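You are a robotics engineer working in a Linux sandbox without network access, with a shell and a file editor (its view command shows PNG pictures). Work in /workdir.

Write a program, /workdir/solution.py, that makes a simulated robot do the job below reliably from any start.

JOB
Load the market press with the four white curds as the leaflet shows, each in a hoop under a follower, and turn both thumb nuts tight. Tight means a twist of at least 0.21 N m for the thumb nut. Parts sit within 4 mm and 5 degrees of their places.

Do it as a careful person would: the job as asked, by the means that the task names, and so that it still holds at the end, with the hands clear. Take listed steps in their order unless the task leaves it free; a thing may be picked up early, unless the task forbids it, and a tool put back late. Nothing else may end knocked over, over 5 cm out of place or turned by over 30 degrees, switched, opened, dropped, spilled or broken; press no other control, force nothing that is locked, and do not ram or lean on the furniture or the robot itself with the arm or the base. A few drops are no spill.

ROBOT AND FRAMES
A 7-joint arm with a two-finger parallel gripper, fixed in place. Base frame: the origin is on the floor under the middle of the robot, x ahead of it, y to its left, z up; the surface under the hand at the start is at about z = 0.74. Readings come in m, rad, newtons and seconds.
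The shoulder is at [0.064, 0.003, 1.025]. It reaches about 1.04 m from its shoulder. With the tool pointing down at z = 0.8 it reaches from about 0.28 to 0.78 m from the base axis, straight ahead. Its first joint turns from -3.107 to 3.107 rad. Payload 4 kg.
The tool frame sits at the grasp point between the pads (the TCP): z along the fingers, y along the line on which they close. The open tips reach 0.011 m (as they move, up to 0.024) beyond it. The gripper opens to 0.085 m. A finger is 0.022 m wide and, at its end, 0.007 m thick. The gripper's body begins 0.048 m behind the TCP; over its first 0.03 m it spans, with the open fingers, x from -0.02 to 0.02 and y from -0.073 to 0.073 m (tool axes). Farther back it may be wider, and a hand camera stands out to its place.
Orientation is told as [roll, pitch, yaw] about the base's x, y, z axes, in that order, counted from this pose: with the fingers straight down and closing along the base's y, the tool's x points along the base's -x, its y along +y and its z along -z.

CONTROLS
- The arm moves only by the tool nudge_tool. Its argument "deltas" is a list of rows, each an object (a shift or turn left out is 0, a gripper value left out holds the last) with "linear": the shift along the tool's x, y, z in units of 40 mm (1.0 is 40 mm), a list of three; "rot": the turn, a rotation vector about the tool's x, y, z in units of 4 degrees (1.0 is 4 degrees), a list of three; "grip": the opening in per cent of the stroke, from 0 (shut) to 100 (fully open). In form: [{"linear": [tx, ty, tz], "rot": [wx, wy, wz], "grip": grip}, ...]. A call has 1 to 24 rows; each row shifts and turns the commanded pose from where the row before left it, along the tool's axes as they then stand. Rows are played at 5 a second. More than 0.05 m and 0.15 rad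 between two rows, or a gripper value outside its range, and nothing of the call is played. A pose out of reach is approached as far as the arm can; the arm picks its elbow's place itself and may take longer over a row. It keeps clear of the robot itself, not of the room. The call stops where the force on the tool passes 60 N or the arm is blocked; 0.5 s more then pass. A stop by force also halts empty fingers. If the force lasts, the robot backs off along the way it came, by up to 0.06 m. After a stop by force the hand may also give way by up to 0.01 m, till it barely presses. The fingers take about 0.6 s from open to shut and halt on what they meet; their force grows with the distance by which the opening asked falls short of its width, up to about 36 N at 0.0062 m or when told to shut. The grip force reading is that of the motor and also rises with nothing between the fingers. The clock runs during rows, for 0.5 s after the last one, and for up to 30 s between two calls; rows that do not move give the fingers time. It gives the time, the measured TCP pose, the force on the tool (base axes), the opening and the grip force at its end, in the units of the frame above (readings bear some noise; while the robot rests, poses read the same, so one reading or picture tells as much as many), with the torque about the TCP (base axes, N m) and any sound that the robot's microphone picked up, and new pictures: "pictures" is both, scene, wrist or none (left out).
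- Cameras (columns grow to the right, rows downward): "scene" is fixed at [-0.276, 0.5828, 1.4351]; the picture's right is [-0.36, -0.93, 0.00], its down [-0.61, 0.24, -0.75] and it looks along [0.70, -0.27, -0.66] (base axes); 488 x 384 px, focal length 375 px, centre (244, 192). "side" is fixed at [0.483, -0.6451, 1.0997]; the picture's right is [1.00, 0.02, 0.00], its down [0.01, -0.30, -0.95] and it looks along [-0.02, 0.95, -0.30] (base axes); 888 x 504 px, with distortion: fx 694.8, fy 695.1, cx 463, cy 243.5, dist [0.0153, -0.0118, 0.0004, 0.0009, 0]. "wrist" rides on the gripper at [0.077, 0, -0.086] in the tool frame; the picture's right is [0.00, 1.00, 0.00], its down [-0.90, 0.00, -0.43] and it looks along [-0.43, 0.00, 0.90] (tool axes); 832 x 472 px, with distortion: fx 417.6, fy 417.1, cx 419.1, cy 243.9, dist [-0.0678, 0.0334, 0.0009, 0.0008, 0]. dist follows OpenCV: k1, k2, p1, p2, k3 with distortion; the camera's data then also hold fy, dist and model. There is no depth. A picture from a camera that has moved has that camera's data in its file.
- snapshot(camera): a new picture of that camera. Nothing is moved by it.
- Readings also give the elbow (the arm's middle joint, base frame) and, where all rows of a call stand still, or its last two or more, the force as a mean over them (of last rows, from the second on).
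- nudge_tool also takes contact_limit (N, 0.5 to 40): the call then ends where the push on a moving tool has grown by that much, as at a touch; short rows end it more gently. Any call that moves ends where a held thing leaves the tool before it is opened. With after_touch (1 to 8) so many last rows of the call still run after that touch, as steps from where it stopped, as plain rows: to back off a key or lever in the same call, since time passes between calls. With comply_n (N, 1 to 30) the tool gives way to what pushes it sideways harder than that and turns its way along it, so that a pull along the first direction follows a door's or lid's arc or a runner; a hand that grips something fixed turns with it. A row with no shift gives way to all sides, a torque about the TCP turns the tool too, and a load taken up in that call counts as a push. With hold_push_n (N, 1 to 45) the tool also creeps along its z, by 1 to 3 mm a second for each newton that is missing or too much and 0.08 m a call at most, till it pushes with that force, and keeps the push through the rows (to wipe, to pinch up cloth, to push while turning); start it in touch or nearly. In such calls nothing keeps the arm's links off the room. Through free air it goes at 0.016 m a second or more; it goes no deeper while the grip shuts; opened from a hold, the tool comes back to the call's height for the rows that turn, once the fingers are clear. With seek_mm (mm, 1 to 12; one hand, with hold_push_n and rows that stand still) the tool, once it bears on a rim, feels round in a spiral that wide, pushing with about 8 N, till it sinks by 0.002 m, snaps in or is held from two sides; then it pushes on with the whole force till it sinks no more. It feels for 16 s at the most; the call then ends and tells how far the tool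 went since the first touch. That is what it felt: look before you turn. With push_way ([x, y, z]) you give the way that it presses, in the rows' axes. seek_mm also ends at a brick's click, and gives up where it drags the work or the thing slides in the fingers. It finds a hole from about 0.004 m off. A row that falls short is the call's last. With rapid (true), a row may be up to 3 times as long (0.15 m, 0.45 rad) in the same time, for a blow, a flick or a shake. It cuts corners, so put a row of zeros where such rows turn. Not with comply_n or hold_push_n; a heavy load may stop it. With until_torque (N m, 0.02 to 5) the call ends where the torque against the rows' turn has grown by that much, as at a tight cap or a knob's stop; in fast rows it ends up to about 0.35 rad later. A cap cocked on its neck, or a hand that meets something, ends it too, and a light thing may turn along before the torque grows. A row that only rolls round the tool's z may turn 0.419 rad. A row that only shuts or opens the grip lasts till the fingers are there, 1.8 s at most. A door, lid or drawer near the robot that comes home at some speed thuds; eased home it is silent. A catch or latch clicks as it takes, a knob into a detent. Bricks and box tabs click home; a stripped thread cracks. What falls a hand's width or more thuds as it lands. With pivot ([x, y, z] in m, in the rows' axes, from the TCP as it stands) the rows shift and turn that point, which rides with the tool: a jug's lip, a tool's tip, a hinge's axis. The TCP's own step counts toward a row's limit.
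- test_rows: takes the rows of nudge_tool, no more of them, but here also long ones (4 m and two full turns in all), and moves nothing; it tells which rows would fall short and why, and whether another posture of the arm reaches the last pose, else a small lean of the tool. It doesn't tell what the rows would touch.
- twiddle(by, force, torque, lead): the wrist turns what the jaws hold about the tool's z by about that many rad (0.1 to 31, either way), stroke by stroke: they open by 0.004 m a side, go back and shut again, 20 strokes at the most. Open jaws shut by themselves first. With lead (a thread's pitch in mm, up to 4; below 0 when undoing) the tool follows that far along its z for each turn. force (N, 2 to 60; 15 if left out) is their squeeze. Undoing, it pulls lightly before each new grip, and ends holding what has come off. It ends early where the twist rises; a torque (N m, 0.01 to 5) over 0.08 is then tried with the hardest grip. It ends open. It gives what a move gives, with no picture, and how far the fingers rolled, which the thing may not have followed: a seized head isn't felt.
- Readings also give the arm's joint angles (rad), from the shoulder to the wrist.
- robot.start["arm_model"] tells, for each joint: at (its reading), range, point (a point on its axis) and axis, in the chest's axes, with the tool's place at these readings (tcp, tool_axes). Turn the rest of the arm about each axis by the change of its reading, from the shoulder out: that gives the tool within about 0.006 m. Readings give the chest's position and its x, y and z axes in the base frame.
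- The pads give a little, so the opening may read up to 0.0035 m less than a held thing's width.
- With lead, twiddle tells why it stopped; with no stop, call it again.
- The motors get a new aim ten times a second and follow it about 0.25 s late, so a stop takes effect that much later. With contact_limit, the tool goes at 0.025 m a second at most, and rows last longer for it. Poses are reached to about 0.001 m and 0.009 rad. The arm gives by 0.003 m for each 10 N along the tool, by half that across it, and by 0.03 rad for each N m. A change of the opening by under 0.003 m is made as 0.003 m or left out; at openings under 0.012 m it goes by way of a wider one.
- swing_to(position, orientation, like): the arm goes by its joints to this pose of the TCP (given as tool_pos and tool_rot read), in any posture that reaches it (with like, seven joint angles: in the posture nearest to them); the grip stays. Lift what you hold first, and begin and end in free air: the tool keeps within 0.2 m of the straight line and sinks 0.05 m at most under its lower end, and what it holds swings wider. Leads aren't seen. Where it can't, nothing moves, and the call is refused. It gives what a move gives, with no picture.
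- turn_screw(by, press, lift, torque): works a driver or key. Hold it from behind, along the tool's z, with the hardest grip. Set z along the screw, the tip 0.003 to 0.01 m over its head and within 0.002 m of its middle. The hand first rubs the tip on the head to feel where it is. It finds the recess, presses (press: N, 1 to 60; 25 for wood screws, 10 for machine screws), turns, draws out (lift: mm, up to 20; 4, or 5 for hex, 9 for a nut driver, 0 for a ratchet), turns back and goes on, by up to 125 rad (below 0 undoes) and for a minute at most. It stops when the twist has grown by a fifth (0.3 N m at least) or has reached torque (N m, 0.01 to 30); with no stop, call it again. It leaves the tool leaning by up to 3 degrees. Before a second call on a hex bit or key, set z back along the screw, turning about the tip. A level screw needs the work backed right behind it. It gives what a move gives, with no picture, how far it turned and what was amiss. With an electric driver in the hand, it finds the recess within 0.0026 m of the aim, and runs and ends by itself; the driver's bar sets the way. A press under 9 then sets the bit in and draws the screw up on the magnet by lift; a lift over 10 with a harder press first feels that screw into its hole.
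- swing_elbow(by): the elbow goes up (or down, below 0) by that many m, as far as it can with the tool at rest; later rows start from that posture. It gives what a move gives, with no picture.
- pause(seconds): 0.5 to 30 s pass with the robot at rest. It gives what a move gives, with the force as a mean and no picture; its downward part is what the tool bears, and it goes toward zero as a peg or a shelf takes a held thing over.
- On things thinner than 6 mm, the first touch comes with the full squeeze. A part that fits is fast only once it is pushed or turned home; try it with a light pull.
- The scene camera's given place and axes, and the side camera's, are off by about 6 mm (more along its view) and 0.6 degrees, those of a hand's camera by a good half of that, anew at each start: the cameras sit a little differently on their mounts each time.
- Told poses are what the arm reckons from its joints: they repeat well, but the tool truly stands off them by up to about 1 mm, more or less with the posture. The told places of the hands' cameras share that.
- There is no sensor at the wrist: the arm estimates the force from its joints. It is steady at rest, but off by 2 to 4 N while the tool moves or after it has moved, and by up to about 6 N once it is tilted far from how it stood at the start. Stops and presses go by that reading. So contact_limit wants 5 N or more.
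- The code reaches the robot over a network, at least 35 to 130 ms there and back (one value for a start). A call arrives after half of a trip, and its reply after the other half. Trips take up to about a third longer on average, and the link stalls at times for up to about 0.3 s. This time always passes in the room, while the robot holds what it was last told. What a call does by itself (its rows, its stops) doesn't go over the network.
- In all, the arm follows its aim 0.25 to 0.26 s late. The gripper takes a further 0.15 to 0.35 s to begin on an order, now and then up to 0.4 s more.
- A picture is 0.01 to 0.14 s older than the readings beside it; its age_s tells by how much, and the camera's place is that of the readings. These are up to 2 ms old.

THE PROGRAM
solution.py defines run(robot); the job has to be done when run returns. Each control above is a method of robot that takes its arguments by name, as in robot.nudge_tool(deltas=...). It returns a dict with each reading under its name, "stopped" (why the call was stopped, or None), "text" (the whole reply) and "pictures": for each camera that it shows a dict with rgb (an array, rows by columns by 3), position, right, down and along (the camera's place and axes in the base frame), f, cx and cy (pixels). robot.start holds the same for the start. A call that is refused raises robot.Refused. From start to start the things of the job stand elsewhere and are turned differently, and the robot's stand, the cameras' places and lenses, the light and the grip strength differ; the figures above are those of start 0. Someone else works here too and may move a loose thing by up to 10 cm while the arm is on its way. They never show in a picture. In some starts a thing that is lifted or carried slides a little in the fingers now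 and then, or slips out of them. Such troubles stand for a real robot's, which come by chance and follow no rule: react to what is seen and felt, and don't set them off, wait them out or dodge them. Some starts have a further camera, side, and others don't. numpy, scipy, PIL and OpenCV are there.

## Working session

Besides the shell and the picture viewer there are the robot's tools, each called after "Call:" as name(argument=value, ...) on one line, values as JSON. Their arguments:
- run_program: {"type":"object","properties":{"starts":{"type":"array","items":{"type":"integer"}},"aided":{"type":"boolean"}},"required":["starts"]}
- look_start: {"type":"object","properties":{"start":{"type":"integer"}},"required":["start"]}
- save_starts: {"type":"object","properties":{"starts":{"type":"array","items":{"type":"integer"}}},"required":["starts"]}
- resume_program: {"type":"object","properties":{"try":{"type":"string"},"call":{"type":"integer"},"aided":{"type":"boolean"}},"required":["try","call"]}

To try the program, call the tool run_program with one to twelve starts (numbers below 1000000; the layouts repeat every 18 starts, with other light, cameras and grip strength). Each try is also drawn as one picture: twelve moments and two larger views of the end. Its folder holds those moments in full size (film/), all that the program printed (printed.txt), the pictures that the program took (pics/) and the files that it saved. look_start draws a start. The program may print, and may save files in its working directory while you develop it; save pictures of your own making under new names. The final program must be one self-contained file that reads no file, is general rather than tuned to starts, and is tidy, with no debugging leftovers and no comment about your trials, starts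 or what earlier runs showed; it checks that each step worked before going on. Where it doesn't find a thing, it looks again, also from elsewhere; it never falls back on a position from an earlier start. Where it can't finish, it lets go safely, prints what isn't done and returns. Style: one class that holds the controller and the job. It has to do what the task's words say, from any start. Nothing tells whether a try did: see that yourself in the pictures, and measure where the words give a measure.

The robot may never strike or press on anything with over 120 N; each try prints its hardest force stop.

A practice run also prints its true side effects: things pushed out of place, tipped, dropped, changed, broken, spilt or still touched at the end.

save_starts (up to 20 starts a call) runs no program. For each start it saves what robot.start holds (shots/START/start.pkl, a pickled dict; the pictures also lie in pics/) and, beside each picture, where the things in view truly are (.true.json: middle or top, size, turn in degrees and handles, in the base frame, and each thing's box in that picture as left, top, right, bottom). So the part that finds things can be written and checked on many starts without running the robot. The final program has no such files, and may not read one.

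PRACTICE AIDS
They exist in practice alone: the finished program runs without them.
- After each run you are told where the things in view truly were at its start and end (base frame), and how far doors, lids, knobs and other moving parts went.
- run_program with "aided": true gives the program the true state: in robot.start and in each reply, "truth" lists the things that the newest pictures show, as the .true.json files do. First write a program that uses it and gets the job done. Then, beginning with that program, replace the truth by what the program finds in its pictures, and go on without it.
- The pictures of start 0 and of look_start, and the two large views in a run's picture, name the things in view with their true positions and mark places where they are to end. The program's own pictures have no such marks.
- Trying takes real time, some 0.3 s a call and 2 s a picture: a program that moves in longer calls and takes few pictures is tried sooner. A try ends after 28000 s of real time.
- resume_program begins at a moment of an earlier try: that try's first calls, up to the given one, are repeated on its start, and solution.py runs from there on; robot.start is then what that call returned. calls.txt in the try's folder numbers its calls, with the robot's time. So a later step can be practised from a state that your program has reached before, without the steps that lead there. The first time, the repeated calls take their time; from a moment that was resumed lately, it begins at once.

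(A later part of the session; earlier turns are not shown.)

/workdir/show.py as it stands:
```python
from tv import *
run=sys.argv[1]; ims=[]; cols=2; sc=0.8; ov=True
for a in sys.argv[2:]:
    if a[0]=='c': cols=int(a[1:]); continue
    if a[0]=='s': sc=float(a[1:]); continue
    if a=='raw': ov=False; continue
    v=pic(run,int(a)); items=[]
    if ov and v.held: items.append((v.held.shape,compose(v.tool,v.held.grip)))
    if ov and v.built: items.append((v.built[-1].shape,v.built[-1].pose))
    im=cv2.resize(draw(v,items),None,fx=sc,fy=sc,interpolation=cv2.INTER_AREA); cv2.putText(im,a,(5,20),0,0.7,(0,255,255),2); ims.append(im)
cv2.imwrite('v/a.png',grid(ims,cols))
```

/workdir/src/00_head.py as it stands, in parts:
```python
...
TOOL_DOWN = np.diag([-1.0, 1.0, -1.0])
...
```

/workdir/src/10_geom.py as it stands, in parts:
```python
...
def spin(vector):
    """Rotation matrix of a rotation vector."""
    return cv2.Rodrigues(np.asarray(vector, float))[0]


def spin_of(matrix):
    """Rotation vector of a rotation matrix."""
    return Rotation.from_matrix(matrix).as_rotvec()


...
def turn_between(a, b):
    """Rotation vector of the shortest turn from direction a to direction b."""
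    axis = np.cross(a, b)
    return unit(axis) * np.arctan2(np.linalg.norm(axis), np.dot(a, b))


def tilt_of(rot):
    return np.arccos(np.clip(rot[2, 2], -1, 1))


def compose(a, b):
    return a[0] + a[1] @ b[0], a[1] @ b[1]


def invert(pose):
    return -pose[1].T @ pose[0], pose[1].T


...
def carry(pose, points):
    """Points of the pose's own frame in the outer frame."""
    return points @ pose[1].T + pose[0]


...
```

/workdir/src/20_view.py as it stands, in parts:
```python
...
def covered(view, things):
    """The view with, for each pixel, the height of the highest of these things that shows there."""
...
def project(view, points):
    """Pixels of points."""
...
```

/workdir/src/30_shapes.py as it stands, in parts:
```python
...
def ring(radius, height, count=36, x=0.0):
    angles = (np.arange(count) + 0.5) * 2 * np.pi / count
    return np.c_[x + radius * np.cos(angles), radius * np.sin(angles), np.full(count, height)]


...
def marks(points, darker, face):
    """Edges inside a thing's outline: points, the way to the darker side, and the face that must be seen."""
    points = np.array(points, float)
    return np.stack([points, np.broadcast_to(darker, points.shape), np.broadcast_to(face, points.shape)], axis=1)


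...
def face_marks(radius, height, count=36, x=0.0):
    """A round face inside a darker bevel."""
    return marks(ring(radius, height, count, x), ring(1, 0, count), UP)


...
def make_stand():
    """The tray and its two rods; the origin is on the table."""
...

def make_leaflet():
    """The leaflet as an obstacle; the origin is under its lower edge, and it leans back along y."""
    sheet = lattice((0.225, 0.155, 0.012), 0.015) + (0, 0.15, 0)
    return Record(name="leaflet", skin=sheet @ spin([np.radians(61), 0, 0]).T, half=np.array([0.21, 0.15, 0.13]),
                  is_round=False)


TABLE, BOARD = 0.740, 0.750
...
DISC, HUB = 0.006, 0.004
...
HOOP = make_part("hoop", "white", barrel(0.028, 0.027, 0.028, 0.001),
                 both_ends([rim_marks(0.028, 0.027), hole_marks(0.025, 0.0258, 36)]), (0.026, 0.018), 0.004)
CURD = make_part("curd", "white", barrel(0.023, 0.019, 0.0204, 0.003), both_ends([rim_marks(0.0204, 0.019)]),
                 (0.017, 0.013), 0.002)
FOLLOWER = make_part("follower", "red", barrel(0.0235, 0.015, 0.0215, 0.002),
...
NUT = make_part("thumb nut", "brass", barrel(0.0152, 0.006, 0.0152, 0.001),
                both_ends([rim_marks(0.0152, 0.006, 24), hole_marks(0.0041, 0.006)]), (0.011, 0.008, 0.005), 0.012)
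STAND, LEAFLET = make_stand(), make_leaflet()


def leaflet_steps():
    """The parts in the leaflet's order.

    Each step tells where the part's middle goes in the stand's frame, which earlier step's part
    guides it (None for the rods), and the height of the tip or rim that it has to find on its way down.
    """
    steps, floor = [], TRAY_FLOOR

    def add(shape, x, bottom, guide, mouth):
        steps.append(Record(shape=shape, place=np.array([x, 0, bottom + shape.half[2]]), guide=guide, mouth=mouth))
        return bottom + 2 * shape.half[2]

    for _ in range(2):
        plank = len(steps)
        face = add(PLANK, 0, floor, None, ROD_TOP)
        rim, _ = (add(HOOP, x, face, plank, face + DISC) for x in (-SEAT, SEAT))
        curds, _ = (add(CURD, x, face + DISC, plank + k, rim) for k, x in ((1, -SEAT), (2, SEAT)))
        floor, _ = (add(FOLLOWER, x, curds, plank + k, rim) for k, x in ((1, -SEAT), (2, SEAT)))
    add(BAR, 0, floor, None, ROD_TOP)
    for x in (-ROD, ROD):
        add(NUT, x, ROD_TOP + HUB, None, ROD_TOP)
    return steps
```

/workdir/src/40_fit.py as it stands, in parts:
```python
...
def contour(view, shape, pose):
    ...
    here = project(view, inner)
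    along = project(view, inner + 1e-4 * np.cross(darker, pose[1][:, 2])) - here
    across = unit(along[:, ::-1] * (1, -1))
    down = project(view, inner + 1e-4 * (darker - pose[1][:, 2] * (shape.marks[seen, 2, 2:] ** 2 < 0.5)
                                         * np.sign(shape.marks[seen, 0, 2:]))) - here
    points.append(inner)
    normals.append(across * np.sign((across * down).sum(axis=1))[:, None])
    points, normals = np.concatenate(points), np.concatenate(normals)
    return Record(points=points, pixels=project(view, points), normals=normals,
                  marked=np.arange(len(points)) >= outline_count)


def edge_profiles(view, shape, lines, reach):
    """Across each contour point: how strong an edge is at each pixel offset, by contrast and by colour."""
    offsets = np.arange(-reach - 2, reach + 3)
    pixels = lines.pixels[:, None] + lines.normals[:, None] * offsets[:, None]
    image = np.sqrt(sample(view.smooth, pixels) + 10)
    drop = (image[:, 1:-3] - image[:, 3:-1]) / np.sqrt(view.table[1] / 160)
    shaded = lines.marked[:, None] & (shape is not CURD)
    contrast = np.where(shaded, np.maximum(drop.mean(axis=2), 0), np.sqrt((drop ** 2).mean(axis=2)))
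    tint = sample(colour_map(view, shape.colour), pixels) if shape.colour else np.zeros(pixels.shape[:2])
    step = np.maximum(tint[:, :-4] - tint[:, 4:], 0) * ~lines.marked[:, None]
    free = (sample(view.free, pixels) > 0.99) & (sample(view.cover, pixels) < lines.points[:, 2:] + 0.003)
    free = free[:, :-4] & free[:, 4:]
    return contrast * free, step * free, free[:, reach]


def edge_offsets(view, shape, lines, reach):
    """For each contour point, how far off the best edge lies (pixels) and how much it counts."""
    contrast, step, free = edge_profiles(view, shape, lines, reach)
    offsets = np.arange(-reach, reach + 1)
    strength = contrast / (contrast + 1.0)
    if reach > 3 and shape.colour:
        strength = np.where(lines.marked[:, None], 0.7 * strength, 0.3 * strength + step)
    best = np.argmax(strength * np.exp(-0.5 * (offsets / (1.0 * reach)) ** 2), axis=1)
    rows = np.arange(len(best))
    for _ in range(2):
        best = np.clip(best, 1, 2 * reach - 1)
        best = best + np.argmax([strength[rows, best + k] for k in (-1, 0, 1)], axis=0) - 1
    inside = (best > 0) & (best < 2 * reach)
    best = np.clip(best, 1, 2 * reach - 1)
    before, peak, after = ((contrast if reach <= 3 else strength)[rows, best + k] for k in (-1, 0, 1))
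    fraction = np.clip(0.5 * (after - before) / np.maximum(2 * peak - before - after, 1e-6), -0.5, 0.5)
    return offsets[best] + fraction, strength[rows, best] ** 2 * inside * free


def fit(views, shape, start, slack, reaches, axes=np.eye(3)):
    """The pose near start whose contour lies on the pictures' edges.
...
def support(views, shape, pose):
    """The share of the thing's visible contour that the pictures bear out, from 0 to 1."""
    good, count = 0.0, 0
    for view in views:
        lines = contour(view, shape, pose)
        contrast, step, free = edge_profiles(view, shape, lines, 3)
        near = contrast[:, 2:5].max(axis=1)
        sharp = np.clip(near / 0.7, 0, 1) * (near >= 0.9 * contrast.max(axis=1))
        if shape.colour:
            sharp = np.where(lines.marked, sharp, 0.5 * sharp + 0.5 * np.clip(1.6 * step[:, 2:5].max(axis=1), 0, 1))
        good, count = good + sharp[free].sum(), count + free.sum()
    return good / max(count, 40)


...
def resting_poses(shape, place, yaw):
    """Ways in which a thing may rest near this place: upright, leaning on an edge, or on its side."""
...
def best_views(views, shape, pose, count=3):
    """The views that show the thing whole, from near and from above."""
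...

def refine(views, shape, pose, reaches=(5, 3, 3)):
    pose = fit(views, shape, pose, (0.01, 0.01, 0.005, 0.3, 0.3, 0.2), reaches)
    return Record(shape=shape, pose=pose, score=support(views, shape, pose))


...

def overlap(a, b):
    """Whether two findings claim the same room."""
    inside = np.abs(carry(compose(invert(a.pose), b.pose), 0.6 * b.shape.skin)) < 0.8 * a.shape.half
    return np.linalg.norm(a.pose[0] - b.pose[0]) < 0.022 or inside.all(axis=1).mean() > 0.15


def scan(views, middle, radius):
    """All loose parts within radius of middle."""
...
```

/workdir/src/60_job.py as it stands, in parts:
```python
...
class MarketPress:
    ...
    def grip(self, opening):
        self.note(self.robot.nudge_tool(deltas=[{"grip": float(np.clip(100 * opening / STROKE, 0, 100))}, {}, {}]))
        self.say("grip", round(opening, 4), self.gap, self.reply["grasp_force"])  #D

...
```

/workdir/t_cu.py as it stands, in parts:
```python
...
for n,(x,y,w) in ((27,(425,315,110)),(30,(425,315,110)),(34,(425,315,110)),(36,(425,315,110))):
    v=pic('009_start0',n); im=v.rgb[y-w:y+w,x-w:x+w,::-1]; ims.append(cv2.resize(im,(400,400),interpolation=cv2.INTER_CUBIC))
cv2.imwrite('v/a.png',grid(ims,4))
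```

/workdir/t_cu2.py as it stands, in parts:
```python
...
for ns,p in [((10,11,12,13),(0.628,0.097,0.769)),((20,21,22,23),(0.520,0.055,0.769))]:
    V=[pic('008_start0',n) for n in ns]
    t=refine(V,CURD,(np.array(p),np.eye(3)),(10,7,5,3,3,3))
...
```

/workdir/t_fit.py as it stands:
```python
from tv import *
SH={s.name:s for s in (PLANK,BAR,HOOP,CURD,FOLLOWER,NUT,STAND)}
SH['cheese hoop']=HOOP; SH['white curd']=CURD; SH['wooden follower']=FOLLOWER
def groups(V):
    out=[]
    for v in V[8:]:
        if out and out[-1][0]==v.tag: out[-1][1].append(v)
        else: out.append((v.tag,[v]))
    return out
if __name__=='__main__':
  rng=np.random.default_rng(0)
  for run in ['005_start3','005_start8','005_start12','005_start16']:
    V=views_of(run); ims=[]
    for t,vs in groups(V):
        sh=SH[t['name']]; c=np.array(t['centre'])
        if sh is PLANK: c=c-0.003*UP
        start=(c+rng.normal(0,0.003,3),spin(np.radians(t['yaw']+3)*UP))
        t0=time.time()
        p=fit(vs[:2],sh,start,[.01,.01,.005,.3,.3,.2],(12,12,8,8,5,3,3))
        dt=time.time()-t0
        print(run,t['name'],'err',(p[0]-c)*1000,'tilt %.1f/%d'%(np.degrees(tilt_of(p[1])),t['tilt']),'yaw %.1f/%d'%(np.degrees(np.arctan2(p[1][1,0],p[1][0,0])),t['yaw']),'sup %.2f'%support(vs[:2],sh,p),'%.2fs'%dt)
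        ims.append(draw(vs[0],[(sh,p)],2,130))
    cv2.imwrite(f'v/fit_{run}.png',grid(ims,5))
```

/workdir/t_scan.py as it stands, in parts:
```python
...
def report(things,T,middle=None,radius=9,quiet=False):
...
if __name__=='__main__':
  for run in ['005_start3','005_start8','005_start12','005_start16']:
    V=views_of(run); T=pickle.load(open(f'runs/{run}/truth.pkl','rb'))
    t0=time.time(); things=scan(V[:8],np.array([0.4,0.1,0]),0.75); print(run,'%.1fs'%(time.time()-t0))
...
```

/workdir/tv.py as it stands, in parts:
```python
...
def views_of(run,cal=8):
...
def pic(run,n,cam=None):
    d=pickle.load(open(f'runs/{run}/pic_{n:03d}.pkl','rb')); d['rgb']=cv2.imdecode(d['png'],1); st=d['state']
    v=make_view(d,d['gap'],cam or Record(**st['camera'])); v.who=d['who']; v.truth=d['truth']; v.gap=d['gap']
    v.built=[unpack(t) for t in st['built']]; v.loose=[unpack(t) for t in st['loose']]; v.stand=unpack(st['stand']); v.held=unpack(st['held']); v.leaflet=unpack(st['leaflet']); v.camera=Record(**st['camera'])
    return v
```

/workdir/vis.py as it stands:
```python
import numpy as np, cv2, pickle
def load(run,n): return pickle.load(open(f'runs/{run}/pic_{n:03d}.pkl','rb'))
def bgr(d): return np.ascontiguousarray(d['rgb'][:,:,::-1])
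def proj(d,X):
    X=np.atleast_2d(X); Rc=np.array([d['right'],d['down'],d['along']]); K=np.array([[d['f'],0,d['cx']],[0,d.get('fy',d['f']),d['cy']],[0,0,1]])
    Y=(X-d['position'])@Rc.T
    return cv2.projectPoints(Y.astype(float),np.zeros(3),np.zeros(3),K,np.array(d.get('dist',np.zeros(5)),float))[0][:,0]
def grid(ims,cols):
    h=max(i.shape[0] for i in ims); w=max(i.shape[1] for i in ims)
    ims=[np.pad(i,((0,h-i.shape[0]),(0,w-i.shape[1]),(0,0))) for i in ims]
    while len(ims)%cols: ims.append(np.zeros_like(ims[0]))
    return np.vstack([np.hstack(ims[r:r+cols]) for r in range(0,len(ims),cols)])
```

```bash
cd /workdir && python3 - <<'E'
p='src/40_fit.py'; s=open(p).read()
a=s.index('def refine('); b=s.index('def overlap(')
s=s[:a]+'''def refine(views, shape, pose, reaches=(5, 3, 3), flat=False):
    """The thing fitted near this pose. One that stands flat has less freedom, and so needs less support."""
    slack = (0.01, 0.01, 0.0004, 0.003, 0.003, 0.2) if flat else (0.01, 0.01, 0.005, 0.3, 0.3, 0.2)
    pose = fit(views, shape, pose, slack, reaches)
    lowest = carry(pose, shape.skin)[:, 2].min()
    afloat = max(abs(lowest - (TABLE + BOARD) / 2) - 0.008, 0)
    return Record(shape=shape, pose=pose, score=support(views, shape, pose) + 0.04 * flat - min(10 * afloat, 0.1))


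def identify(views, shape, place, yaw, guess=None):
    """The thing near this place, in the pose that the views bear out best."""
    starts, wide = resting_poses(shape, place, yaw), (10, 7, 5, 3)
    views = best_views(views, shape, starts[0])
    if not views:
        return Record(shape=shape, pose=starts[0], score=0.0)
    flat = [refine(views, shape, start, (14,) + wide + (3,), flat=True) for start in starts[:2]]
    tries = [refine(views, shape, guess or starts[0], wide)]
    if max(thing.score for thing in flat + tries) < 0.9:
        tries += [refine(views, shape, start, wide) for start in starts[1:]]
    tries = [refine(views, shape, thing.pose) for thing in sorted(tries, key=lambda thing: -thing.score)[:3]]
    return max(flat + tries, key=lambda thing: thing.score)


'''+s[b:]
s=s.replace("""    step = np.maximum(tint[:, :-4] - tint[:, 4:], 0) * ~lines.marked[:, None]
""","""    step = np.maximum(tint[:, :-4] - tint[:, 4:], 0) * lines.coloured[:, None]
""")
s=s.replace("""        strength = np.where(lines.marked[:, None], 0.7 * strength, 0.3 * strength + step)""",
"""        strength = np.where(lines.coloured[:, None], 0.3 * strength + step, 0.7 * strength)""")
s=s.replace("""            sharp = np.where(lines.marked, sharp, 0.5 * sharp + 0.5 * np.clip(1.6 * step[:, 2:5].max(axis=1), 0, 1))""",
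"""            sharp = np.where(lines.coloured, 0.5 * sharp + 0.5 * np.clip(1.6 * step[:, 2:5].max(axis=1), 0, 1), sharp)""")
s=s.replace("""    return Record(points=points, pixels=project(view, points), normals=normals,
                  marked=np.arange(len(points)) >= outline_count)""",
"""    marked = np.arange(len(points)) >= outline_count
    in_shade = (points[:, 2] < pose[0][2] + 0.008) & (shape is CURD)
    return Record(points=points, pixels=project(view, points), normals=normals, marked=marked,
                  coloured=~marked & ~in_shade)""")
open(p,'w').write(s)
p='src/30_shapes.py'; s=open(p).read()
s=s.replace("STAND, LEAFLET = make_stand()","NUT.skin = np.r_[NUT.skin, ring(0.007, -0.006 - HUB, 8)]\nSTAND, LEAFLET = make_stand()")
open(p,'w').write(s)
E
cat > t_id.py <<'E'
from t_scan import *
import sys
def errs(things,T,middle,radius):
    report(things,T,middle,radius,quiet=True)
for run in ['005_start3','005_start8','005_start12','005_start16']:
    V=views_of(run); T=pickle.load(open(f'runs/{run}/truth.pkl','rb'))
    t0=time.time(); things=scan(V[:8],np.array([0.4,0.1,0]),0.75); print(run,'%.1fs'%(time.time()-t0))
    report(things,T,quiet=True)
    if run=='005_start3': print([v.tag for v in V])
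for run,ns in (('009_start0',(8,17,24,31)),('008_start0',(10,20))):
  for n in ns:
    V=[pic(run,n),pic(run,n+1)]; T=V[0].truth; mid=np.array([0.58,0.07,0]); print(run,n)
    report(scan(V,mid,0.17),[t for t in T if 'curd' in t['name']],mid,0.17)
E
python3 t_id.py
```

```text
005_start3 7.9s
   white curd        [ 2.48  3.41 -0.06] tilt 6/0 0.84
   wooden follower   [-0.33  0.24 -0.38] tilt 16/21 0.70
   extra thumb nut [368.57 347.09 750.  ] 0 1.02
   extra bar [249.8  175.55 757.43] 14 0.94
   extra thumb nut [371.85 295.06 760.13] 0 0.92
   extra plank [ 543.9  -399.48  756.8 ] 0 0.85
   extra plank [ 425.11 -481.85  756.68] 0 0.66
   extra follower [-238.17  488.5   769.58] 88 0.58
['survey', 'survey', 'survey', 'survey', 'stand', 'stand', 'stand', 'stand', {'name': 'wooden follower', 'centre': [0.255, 0.376, 0.761], 'size': [0.047, 0.047, 0.03], 'yaw': -169.0, 'tilt': 21, 'foot_top_z': [0.738, 0.785]}, {'name': 'wooden follower', 'centre': [0.255, 0.376, 0.761], 'size': [0.047, 0.047, 0.03], 'yaw': -169.0, 'tilt': 21, 'foot_top_z': [0.738, 0.785]}, {'name': 'wooden follower', 'centre': [0.255, 0.376, 0.761], 'size': [0.047, 0.047, 0.03], 'yaw': -169.0, 'tilt': 21, 'foot_top_z': [0.738, 0.785]}, {'name': 'cheese hoop', 'centre': [0.434, 0.323, 0.777], 'size': [0.056, 0.056, 0.054], 'yaw': -90.0, 'tilt': 0, 'foot_top_z': [0.75, 0.804]}, {'name': 'cheese hoop', 'centre': [0.434, 0.323, 0.777], 'size': [0.056, 0.056, 0.054], 'yaw': -90.0, 'tilt': 0, 'foot_top_z': [0.75, 0.804]}, {'name': 'cheese hoop', 'centre': [0.434, 0.323, 0.777], 'size': [0.056, 0.056, 0.054], 'yaw': -90.0, 'tilt': 0, 'foot_top_z': [0.75, 0.804]}, {'name': 'pressing bar', 'centre': [0.251, 0.174, 0.758], 'size': [0.23, 0.028, 0.02], 'yaw': 100.0, 'tilt': 14, 'foot_top_z': [0.74, 0.776]}, {'name':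 'pressing bar', 'centre': [0.251, 0.174, 0.758], 'size': [0.23, 0.028, 0.02], 'yaw': 100.0, 'tilt': 14, 'foot_top_z': [0.74, 0.776]}, {'name': 'pressing bar', 'centre': [0.251, 0.174, 0.758], 'size': [0.23, 0.028, 0.02], 'yaw': 100.0, 'tilt': 14, 'foot_top_z': [0.74, 0.776]}, {'name': 'wooden follower', 'centre': [0.348, 0.235, 0.765], 'size': [0.047, 0.047, 0.03], 'yaw': -90.0, 'tilt': 0, 'foot_top_z': [0.75, 0.78]}, {'name': 'wooden follower', 'centre': [0.348, 0.235, 0.765], 'size': [0.047, 0.047, 0.03], 'yaw': -90.0, 'tilt': 0, 'foot_top_z': [0.75, 0.78]}, {'name': 'wooden follower', 'centre': [0.348, 0.235, 0.765], 'size': [0.047, 0.047, 0.03], 'yaw': -90.0, 'tilt': 0, 'foot_top_z': [0.75, 0.78]}, {'name': 'cheese hoop', 'centre': [0.572, 0.242, 0.774], 'size': [0.056, 0.056, 0.054], 'yaw': 78.0, 'tilt': 19, 'foot_top_z': [0.738, 0.811]}, {'name': 'cheese hoop', 'centre': [0.572, 0.242, 0.774], 'size': [0.056, 0.056, 0.054], 'yaw': 78.0, 'tilt': 19, 'foot_top_z': [0.738, 0.811]}, {'name': 'cheese hoop', 'centre': [0.572, 0.242, 0.774], 'size': [0.056, 0.056, 0.054], 'yaw': 78.0, 'tilt': 19, 'foot_top_z': [0.738, 0.811]}, {'name': 'wooden follower', 'centre': [0.57, 0.127, 0.762], 'size': [0.047, 0.047, 0.03], 'yaw': 40.0, 'tilt': 23, 'foot_top_z': [0.736, 0.789]}, {'name': 'wooden follower', 'centre': [0.57, 0.127, 0.762], 'size': [0.047, 0.047, 0.03], 'yaw': 40.0, 'tilt': 23, 'foot_top_z': [0.736, 0.789]}, {'name': 'white curd', 'centre': [0.573, -0.304, 0.766], 'size': [0.046, 0.046, 0.038], 'yaw': -27.0, 'tilt': 25, 'foot_top_z': [0.735, 0.796]}, {'name': 'white curd', 'centre': [0.573, -0.304, 0.766], 'size': [0.046, 0.046, 0.038], 'yaw': -27.0, 'tilt': 25, 'foot_top_z': [0.735, 0.796]}, {'name': 'drain plank', 'centre': [0.544, -0.401, 0.76], 'size': [0.23, 0.056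, 0.02], 'yaw': -176.0, 'tilt': 0, 'foot_top_z': [0.75, 0.77]}, {'name': 'drain plank', 'centre': [0.544, -0.401, 0.76], 'size': [0.23, 0.056, 0.02], 'yaw': -176.0, 'tilt': 0, 'foot_top_z': [0.75, 0.77]}, {'name': 'drain plank', 'centre': [0.544, -0.401, 0.76], 'size': [0.23, 0.056, 0.02], 'yaw': -176.0, 'tilt': 0, 'foot_top_z': [0.75, 0.77]}, {'name': 'white curd', 'centre': [0.402, -0.306, 0.769], 'size': [0.046, 0.046, 0.038], 'yaw': 8.0, 'tilt': 0, 'foot_top_z': [0.75, 0.788]}, {'name': 'white curd', 'centre': [0.402, -0.306, 0.769], 'size': [0.046, 0.046, 0.038], 'yaw': 8.0, 'tilt': 0, 'foot_top_z': [0.75, 0.788]}, {'name': 'drain plank', 'centre': [0.426, -0.483, 0.76], 'size': [0.23, 0.056, 0.02], 'yaw': 5.0, 'tilt': 0, 'foot_top_z': [0.75, 0.77]}, {'name': 'drain plank', 'centre': [0.426, -0.483, 0.76], 'size': [0.23, 0.056, 0.02], 'yaw': 5.0, 'tilt': 0, 'foot_top_z': [0.75, 0.77]}, {'name': 'drain plank', 'centre': [0.426, -0.483, 0.76], 'size': [0.23, 0.056, 0.02], 'yaw': 5.0, 'tilt': 0, 'foot_top_z': [0.75, 0.77]}]
005_start8 9.4s
   extra bar [105.78 400.33 759.98] 0 1.03
   extra thumb nut [104.6  548.46 759.96] 0 1.00
   extra thumb nut [115.04 489.27 760.06] 0 0.92
   extra plank [811.37  37.48 756.88] 0 0.89
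   extra plank [683.5   36.44 756.59] 0 0.89
005_start12 9.5s
   extra bar [316.53 181.59 759.96] 0 0.99
   extra thumb nut [409.8  242.28 760.07] 0 0.92
   extra thumb nut [413.51 321.8  752.1 ] 20 0.83
   extra plank [ 451.9  -462.07  756.84] 0 0.78
   extra plank [ 495.88 -538.4   756.74] 0 0.76
   extra follower [-212.46  468.95  769.42] 91 0.61
005_start16 9.6s
   extra thumb nut [347.67 349.3  756.63] 18 1.00
   extra bar [277.29 234.27 760.02] 0 0.98
   extra thumb nut [334.18 301.86 759.99] 0 0.96
   extra plank [ 391.7  -412.33  757.15] 0 0.83
   extra plank [ 410.25 -493.55  757.17] 0 0.68
009_start0 8
   white curd        [ 0.94 -0.63  0.1 ] tilt 0/0 0.88
   white curd        [ 1.53 -0.74  0.04] tilt 0/0 0.88
   white curd        [ 0.92 -0.01  0.18] tilt 0/0 0.90
009_start0 17
   white curd        [ 0.98 -0.8   0.05] tilt 0/0 0.83
   white curd        [ 0.76 -1.1   0.02] tilt 0/0 0.71
   white curd        [ 0.82 -0.18  0.15] tilt 0/0 0.86
   extra plank [684.9   36.78 757.05] 0 0.81
   extra thumb nut [498.4   50.96 756.66] 51 0.57
009_start0 24
   white curd        [-1.45 -1.43  0.51] tilt 16/0 0.80
   white curd        [ 0.3  -0.71  0.01] tilt 0/0 0.82
   white curd        [ 0.63 -0.35  0.12] tilt 0/0 0.91
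009_start0 31
   white curd        [ 1.37  0.34 -0.01] tilt 0/1 0.81
   white curd        [ 0.18 -1.2  -0.01] tilt 3/0 0.75
   white curd        [ 0.76 -0.86  0.13] tilt 0/0 0.81
   extra plank [684.63  36.78 756.86] 0 0.89
   extra curd [515.22 141.35 766.71] 27 0.61
008_start0 10
   white curd        [ 0.41 -0.94  0.  ] tilt 3/0 0.78
   white curd        [ 1.18 -0.74  0.03] tilt 0/0 0.68
   white curd        [0.69 0.01 0.07] tilt 0/0 0.80
   extra plank [688.95  36.91 756.9 ] 0 0.82
008_start0 20
   white curd        [ 0.72 -0.44 -0.  ] tilt 0/0 0.80
   white curd        [ 1.33 -0.37  0.  ] tilt 0/0 0.79
```

```bash
cd /workdir && tail -22 runs/008_start0/log.txt | cut -c1-200; ls runs/008_start0/film; tail -5 runs/008_start0/calls.txt
```

```text
[447 592s] close [-0.4 -0.4 -0.2] [-3.   2.8  1.2] 0.78 0.81
[451 597s] pic 94
[452 599s] grip 0.044 0.0443 0.9
[453 600s] halt stopped in row 4: the held thing left the tool; the commanded pose is now the measured one [ -0.6   1.5 -18.1] [ 0.1 -0.1  0.1] [-0.1, 1.6, -0.2] 0.0443
[453 600s] Traceback (most recent call last):
  File "solution.py", line 1220, in run
    EXPERIMENT(job)
    ~~~~~~~~~~^^^^^
  File "solution.py", line 1225, in EXPERIMENT
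    job.resume() if STATE else job.run()
    ~~~~~~~~~~^^
  File "solution.py", line 1170, in resume
    self.pick(step)
    ~~~~~~~~~^^^^^^
  File "solution.py", line 1079, in pick
    self.move(straight(self.aim, shifted(self.aim, 0.05 * UP), 0.01))
    ~~~~~~~~~^^^^^^^^^^^^^^^^^^^^^^^^^^^^^^^^^^^^^^^^^^^^^^^^^^^^^^^^
  File "solution.py", line 893, in move
    raise RuntimeError(f"the arm did not get through ({self.reply['stopped'] or 'out of reach'})")
RuntimeError: the arm did not get through (stopped in row 4: the held thing left the tool; the commanded pose is now the measured one)

[453 600s] end real 617
00_44s.png
01_67s.png
02_88s.png
03_121s.png
04_153s.png
05_183s.png
06_231s.png
07_273s.png
08_339s.png
09_419s.png
10_497s.png
11_600s.png
449 595.7 s nudge_tool
450 596.8 s pause
451 596.8 s snapshot
452 598.6 s nudge_tool
453 599.8 s nudge_tool
```

```bash
cd /workdir && python3 - <<'E'
p='src/30_shapes.py'; s=open(p).read()
s=s.replace("(0.017, 0.013), 0.002)","(0.02, 0.017, 0.013), 0.005)")
s=s.replace('''def leaflet_steps():''','''CURD_TOP = Record(**{**vars(CURD), "pieces": [], "colour": None, "marks": face_marks(0.0204, 0.019, 48)})


def as_held(shape, gap):
    """The part's shape between the fingers, where a curd is squashed along its y."""
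    if shape is not CURD:
        return shape
    scale = np.array([1, min(gap / 0.046, 1), 1])
    squashed = CURD.marks.copy()
    squashed[:, 0] *= scale
    return Record(**{**vars(CURD), "pieces": [CURD.pieces[0] * scale], "marks": squashed, "colour": None})


def twin(shape, pose, like):
    """Of the poses that look the same as this one, the one that is turned least from the rotation like."""
    axis = pose[1][:, 2] * (1 if pose[1][:, 2] @ like[:, 2] > 0 else -1)
    rot = spin(turn_between(like[:, 2], axis)) @ like
    if not shape.is_round:
        rot = spin(turn_between(rot[:, 0], pose[1][:, 0] * (1 if pose[1][:, 0] @ rot[:, 0] > 0 else -1))) @ rot
    return pose[0], rot


def leaflet_steps():''').replace("make_leaflet()\n\n\nCURD_TOP","make_leaflet()\nCURD_TOP")
open(p,'w').write(s)
p='src/40_fit.py'; s=open(p).read()
s=s.replace("(shape is not CURD)",'(shape.name != "curd")')
open(p,'w').write(s)
p='src/10_geom.py'; s=open(p).read()
s=s.replace('''def compose(a, b):''','''def apart(a, b):
    """The distance and the angle between two poses."""
    return np.linalg.norm(a[0] - b[0]), np.linalg.norm(spin_of(a[1] @ b[1].T))


def compose(a, b):''')
open(p,'w').write(s)
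E
cat > t_ih.py <<'E'
from tv import *
for n in (14,15,16,17,24,25,26,27,85,86,87,88):
    try: v=pic('008_start0',n)
    except Exception as e: continue
    if not v.held: continue
    sh=as_held(v.held.shape,v.gap); g=(np.array([-0.0015,0,0.0235]),v.held.grip[1])
    pose = fit([v], sh, compose(v.tool, g), (0.01, 0.002, 0.01, 0.02, 0.3, 0.02),(30, 30, 20, 12, 8, 5, 3, 3), v.tool[1])
    gg=compose(invert(v.tool),pose); print(n,sh.name,gg[0]*1000,np.degrees(spin_of(TOOL_DOWN@gg[1])),round(support([v],sh,pose),2))
for a,b in ((18,19),(28,29)):
    V=[pic('008_start0',a),pic('008_start0',b)]; h=[t for t in V[0].built if t.shape is HOOP]
    for hh in h:
      for dz in (-0.002-0.02,):
        st=(hh.pose[0]+(0,0,dz),np.eye(3))
        W=[covered(v,[v.stand]) for v in V]
        pose=fit(W,CURD_TOP,st,(0.003,0.003,0.005,0.1,0.1,0.01),(10,7,5,3,3)); print(a,pose[0]*1000,np.degrees(tilt_of(pose[1])),support(W,CURD_TOP,pose))
E
python3 t_ih.py
```

```text
14 curd [-0.25  0.59 24.55] [-0.25  5.17  0.07] 0.86
15 curd [-0.24  0.43 24.72] [-0.18  5.33  0.01] 0.79
16 curd [-0.12  0.42 24.59] [-0.17  5.46  0.02] 0.79
17 curd [-0.08  0.44 24.57] [-0.2   5.53  0.06] 0.85
24 curd [ 0.88 -1.52 24.19] [-0.02 -9.41  0.02] 0.4
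25 curd [ 1.6  -0.48 24.22] [ 0.03 -8.75  0.  ] 0.25
26 curd [ 1.76 -0.53 24.34] [  0.08 -13.01   0.  ] 0.32
27 curd [ 3.63 -1.4  21.61] [  0.08 -15.09  -0.  ] 0.59
85 curd [ 2.77  0.5  29.63] [ 0.2  12.84 -0.04] 0.75
86 curd [-3.82 -0.39 26.42] [ 0.04  9.04 -0.02] 0.28
87 curd [-2.56  0.29 23.52] [ 0.01 11.77 -0.01] 0.18
88 curd [ 0.6  -0.14 25.97] [-0.06 16.83  0.  ] 0.29
18 [466.91 222.8  769.39] 0.8280189776848969 0.7708333333333334
18 [399.37 273.63 768.58] 0.7195384219397534 0.37311092321423517
28 [467.68 222.98 768.85] 0.92040099399328 0.6716417910447762
28 [396.48 274.68 770.92] 1.68601368657833 0.4375
```

```bash
cd /workdir && grep -n -A22 "pic 81" runs/008_start0/log.txt | cut -c1-160 | grep -v "guide\|pic"; python3 show.py 008_start0 raw 25 27 85 87 c2 s0.7
```

```text
221-[407 538s] seen curd [519  56 771] t16 0.74
222-[407 538s] grasp curd 0.06 0.0377 0.07 [ 0.112  0.468  0.794 -0.633  0.171  0.222] [0.    0.    0.024] [0. 0. 0.]
223-[409 546s] grip 0.07 0.0699 0.0
225-[411 547s] close [-0.1 -0.1 -0.1] [ 0.3 -0.1  1.1] 0.62 0.38
227-[416 554s] grip 0.044 0.0443 0.7
228-[417 555s] release 0.01 0.0187 0.0302 [ 0.505  0.462  0.93  -0.124  0.    -0.   ]
230-[420 560s] in hand [3.1 0.4 6.7] [-0.   6.5  0. ] 0.51 [ 3.095  0.422 30.674]
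233-[423 563s] in hand [ 1.1  0.1 -0.1] [ 0.   0.1 -0. ] 0.1 [ 4.226  0.567 30.575]
236-[426 565s] in hand [6.4 0.3 0.8] [-0.   4.5 -0. ] 0.17 [10.607  0.887 31.393]
237-[426 565s] last error [-3.3 -1.2  0. ] [-1.6  4.2  0.3]
238-[428 567s] lowered True [ 0.1  0.6 -0.3] [ 0.2 -0.1  0.1] [-0.8, 0.2, 1.4]
240-[430 568s] in hand [ 8.3 -0.2 -9.9] [ 0.1 14.3 -0. ] 0.44 [18.859  0.699 21.457]
241-[431 570s] grip 0.058 0.0581 0.0
```

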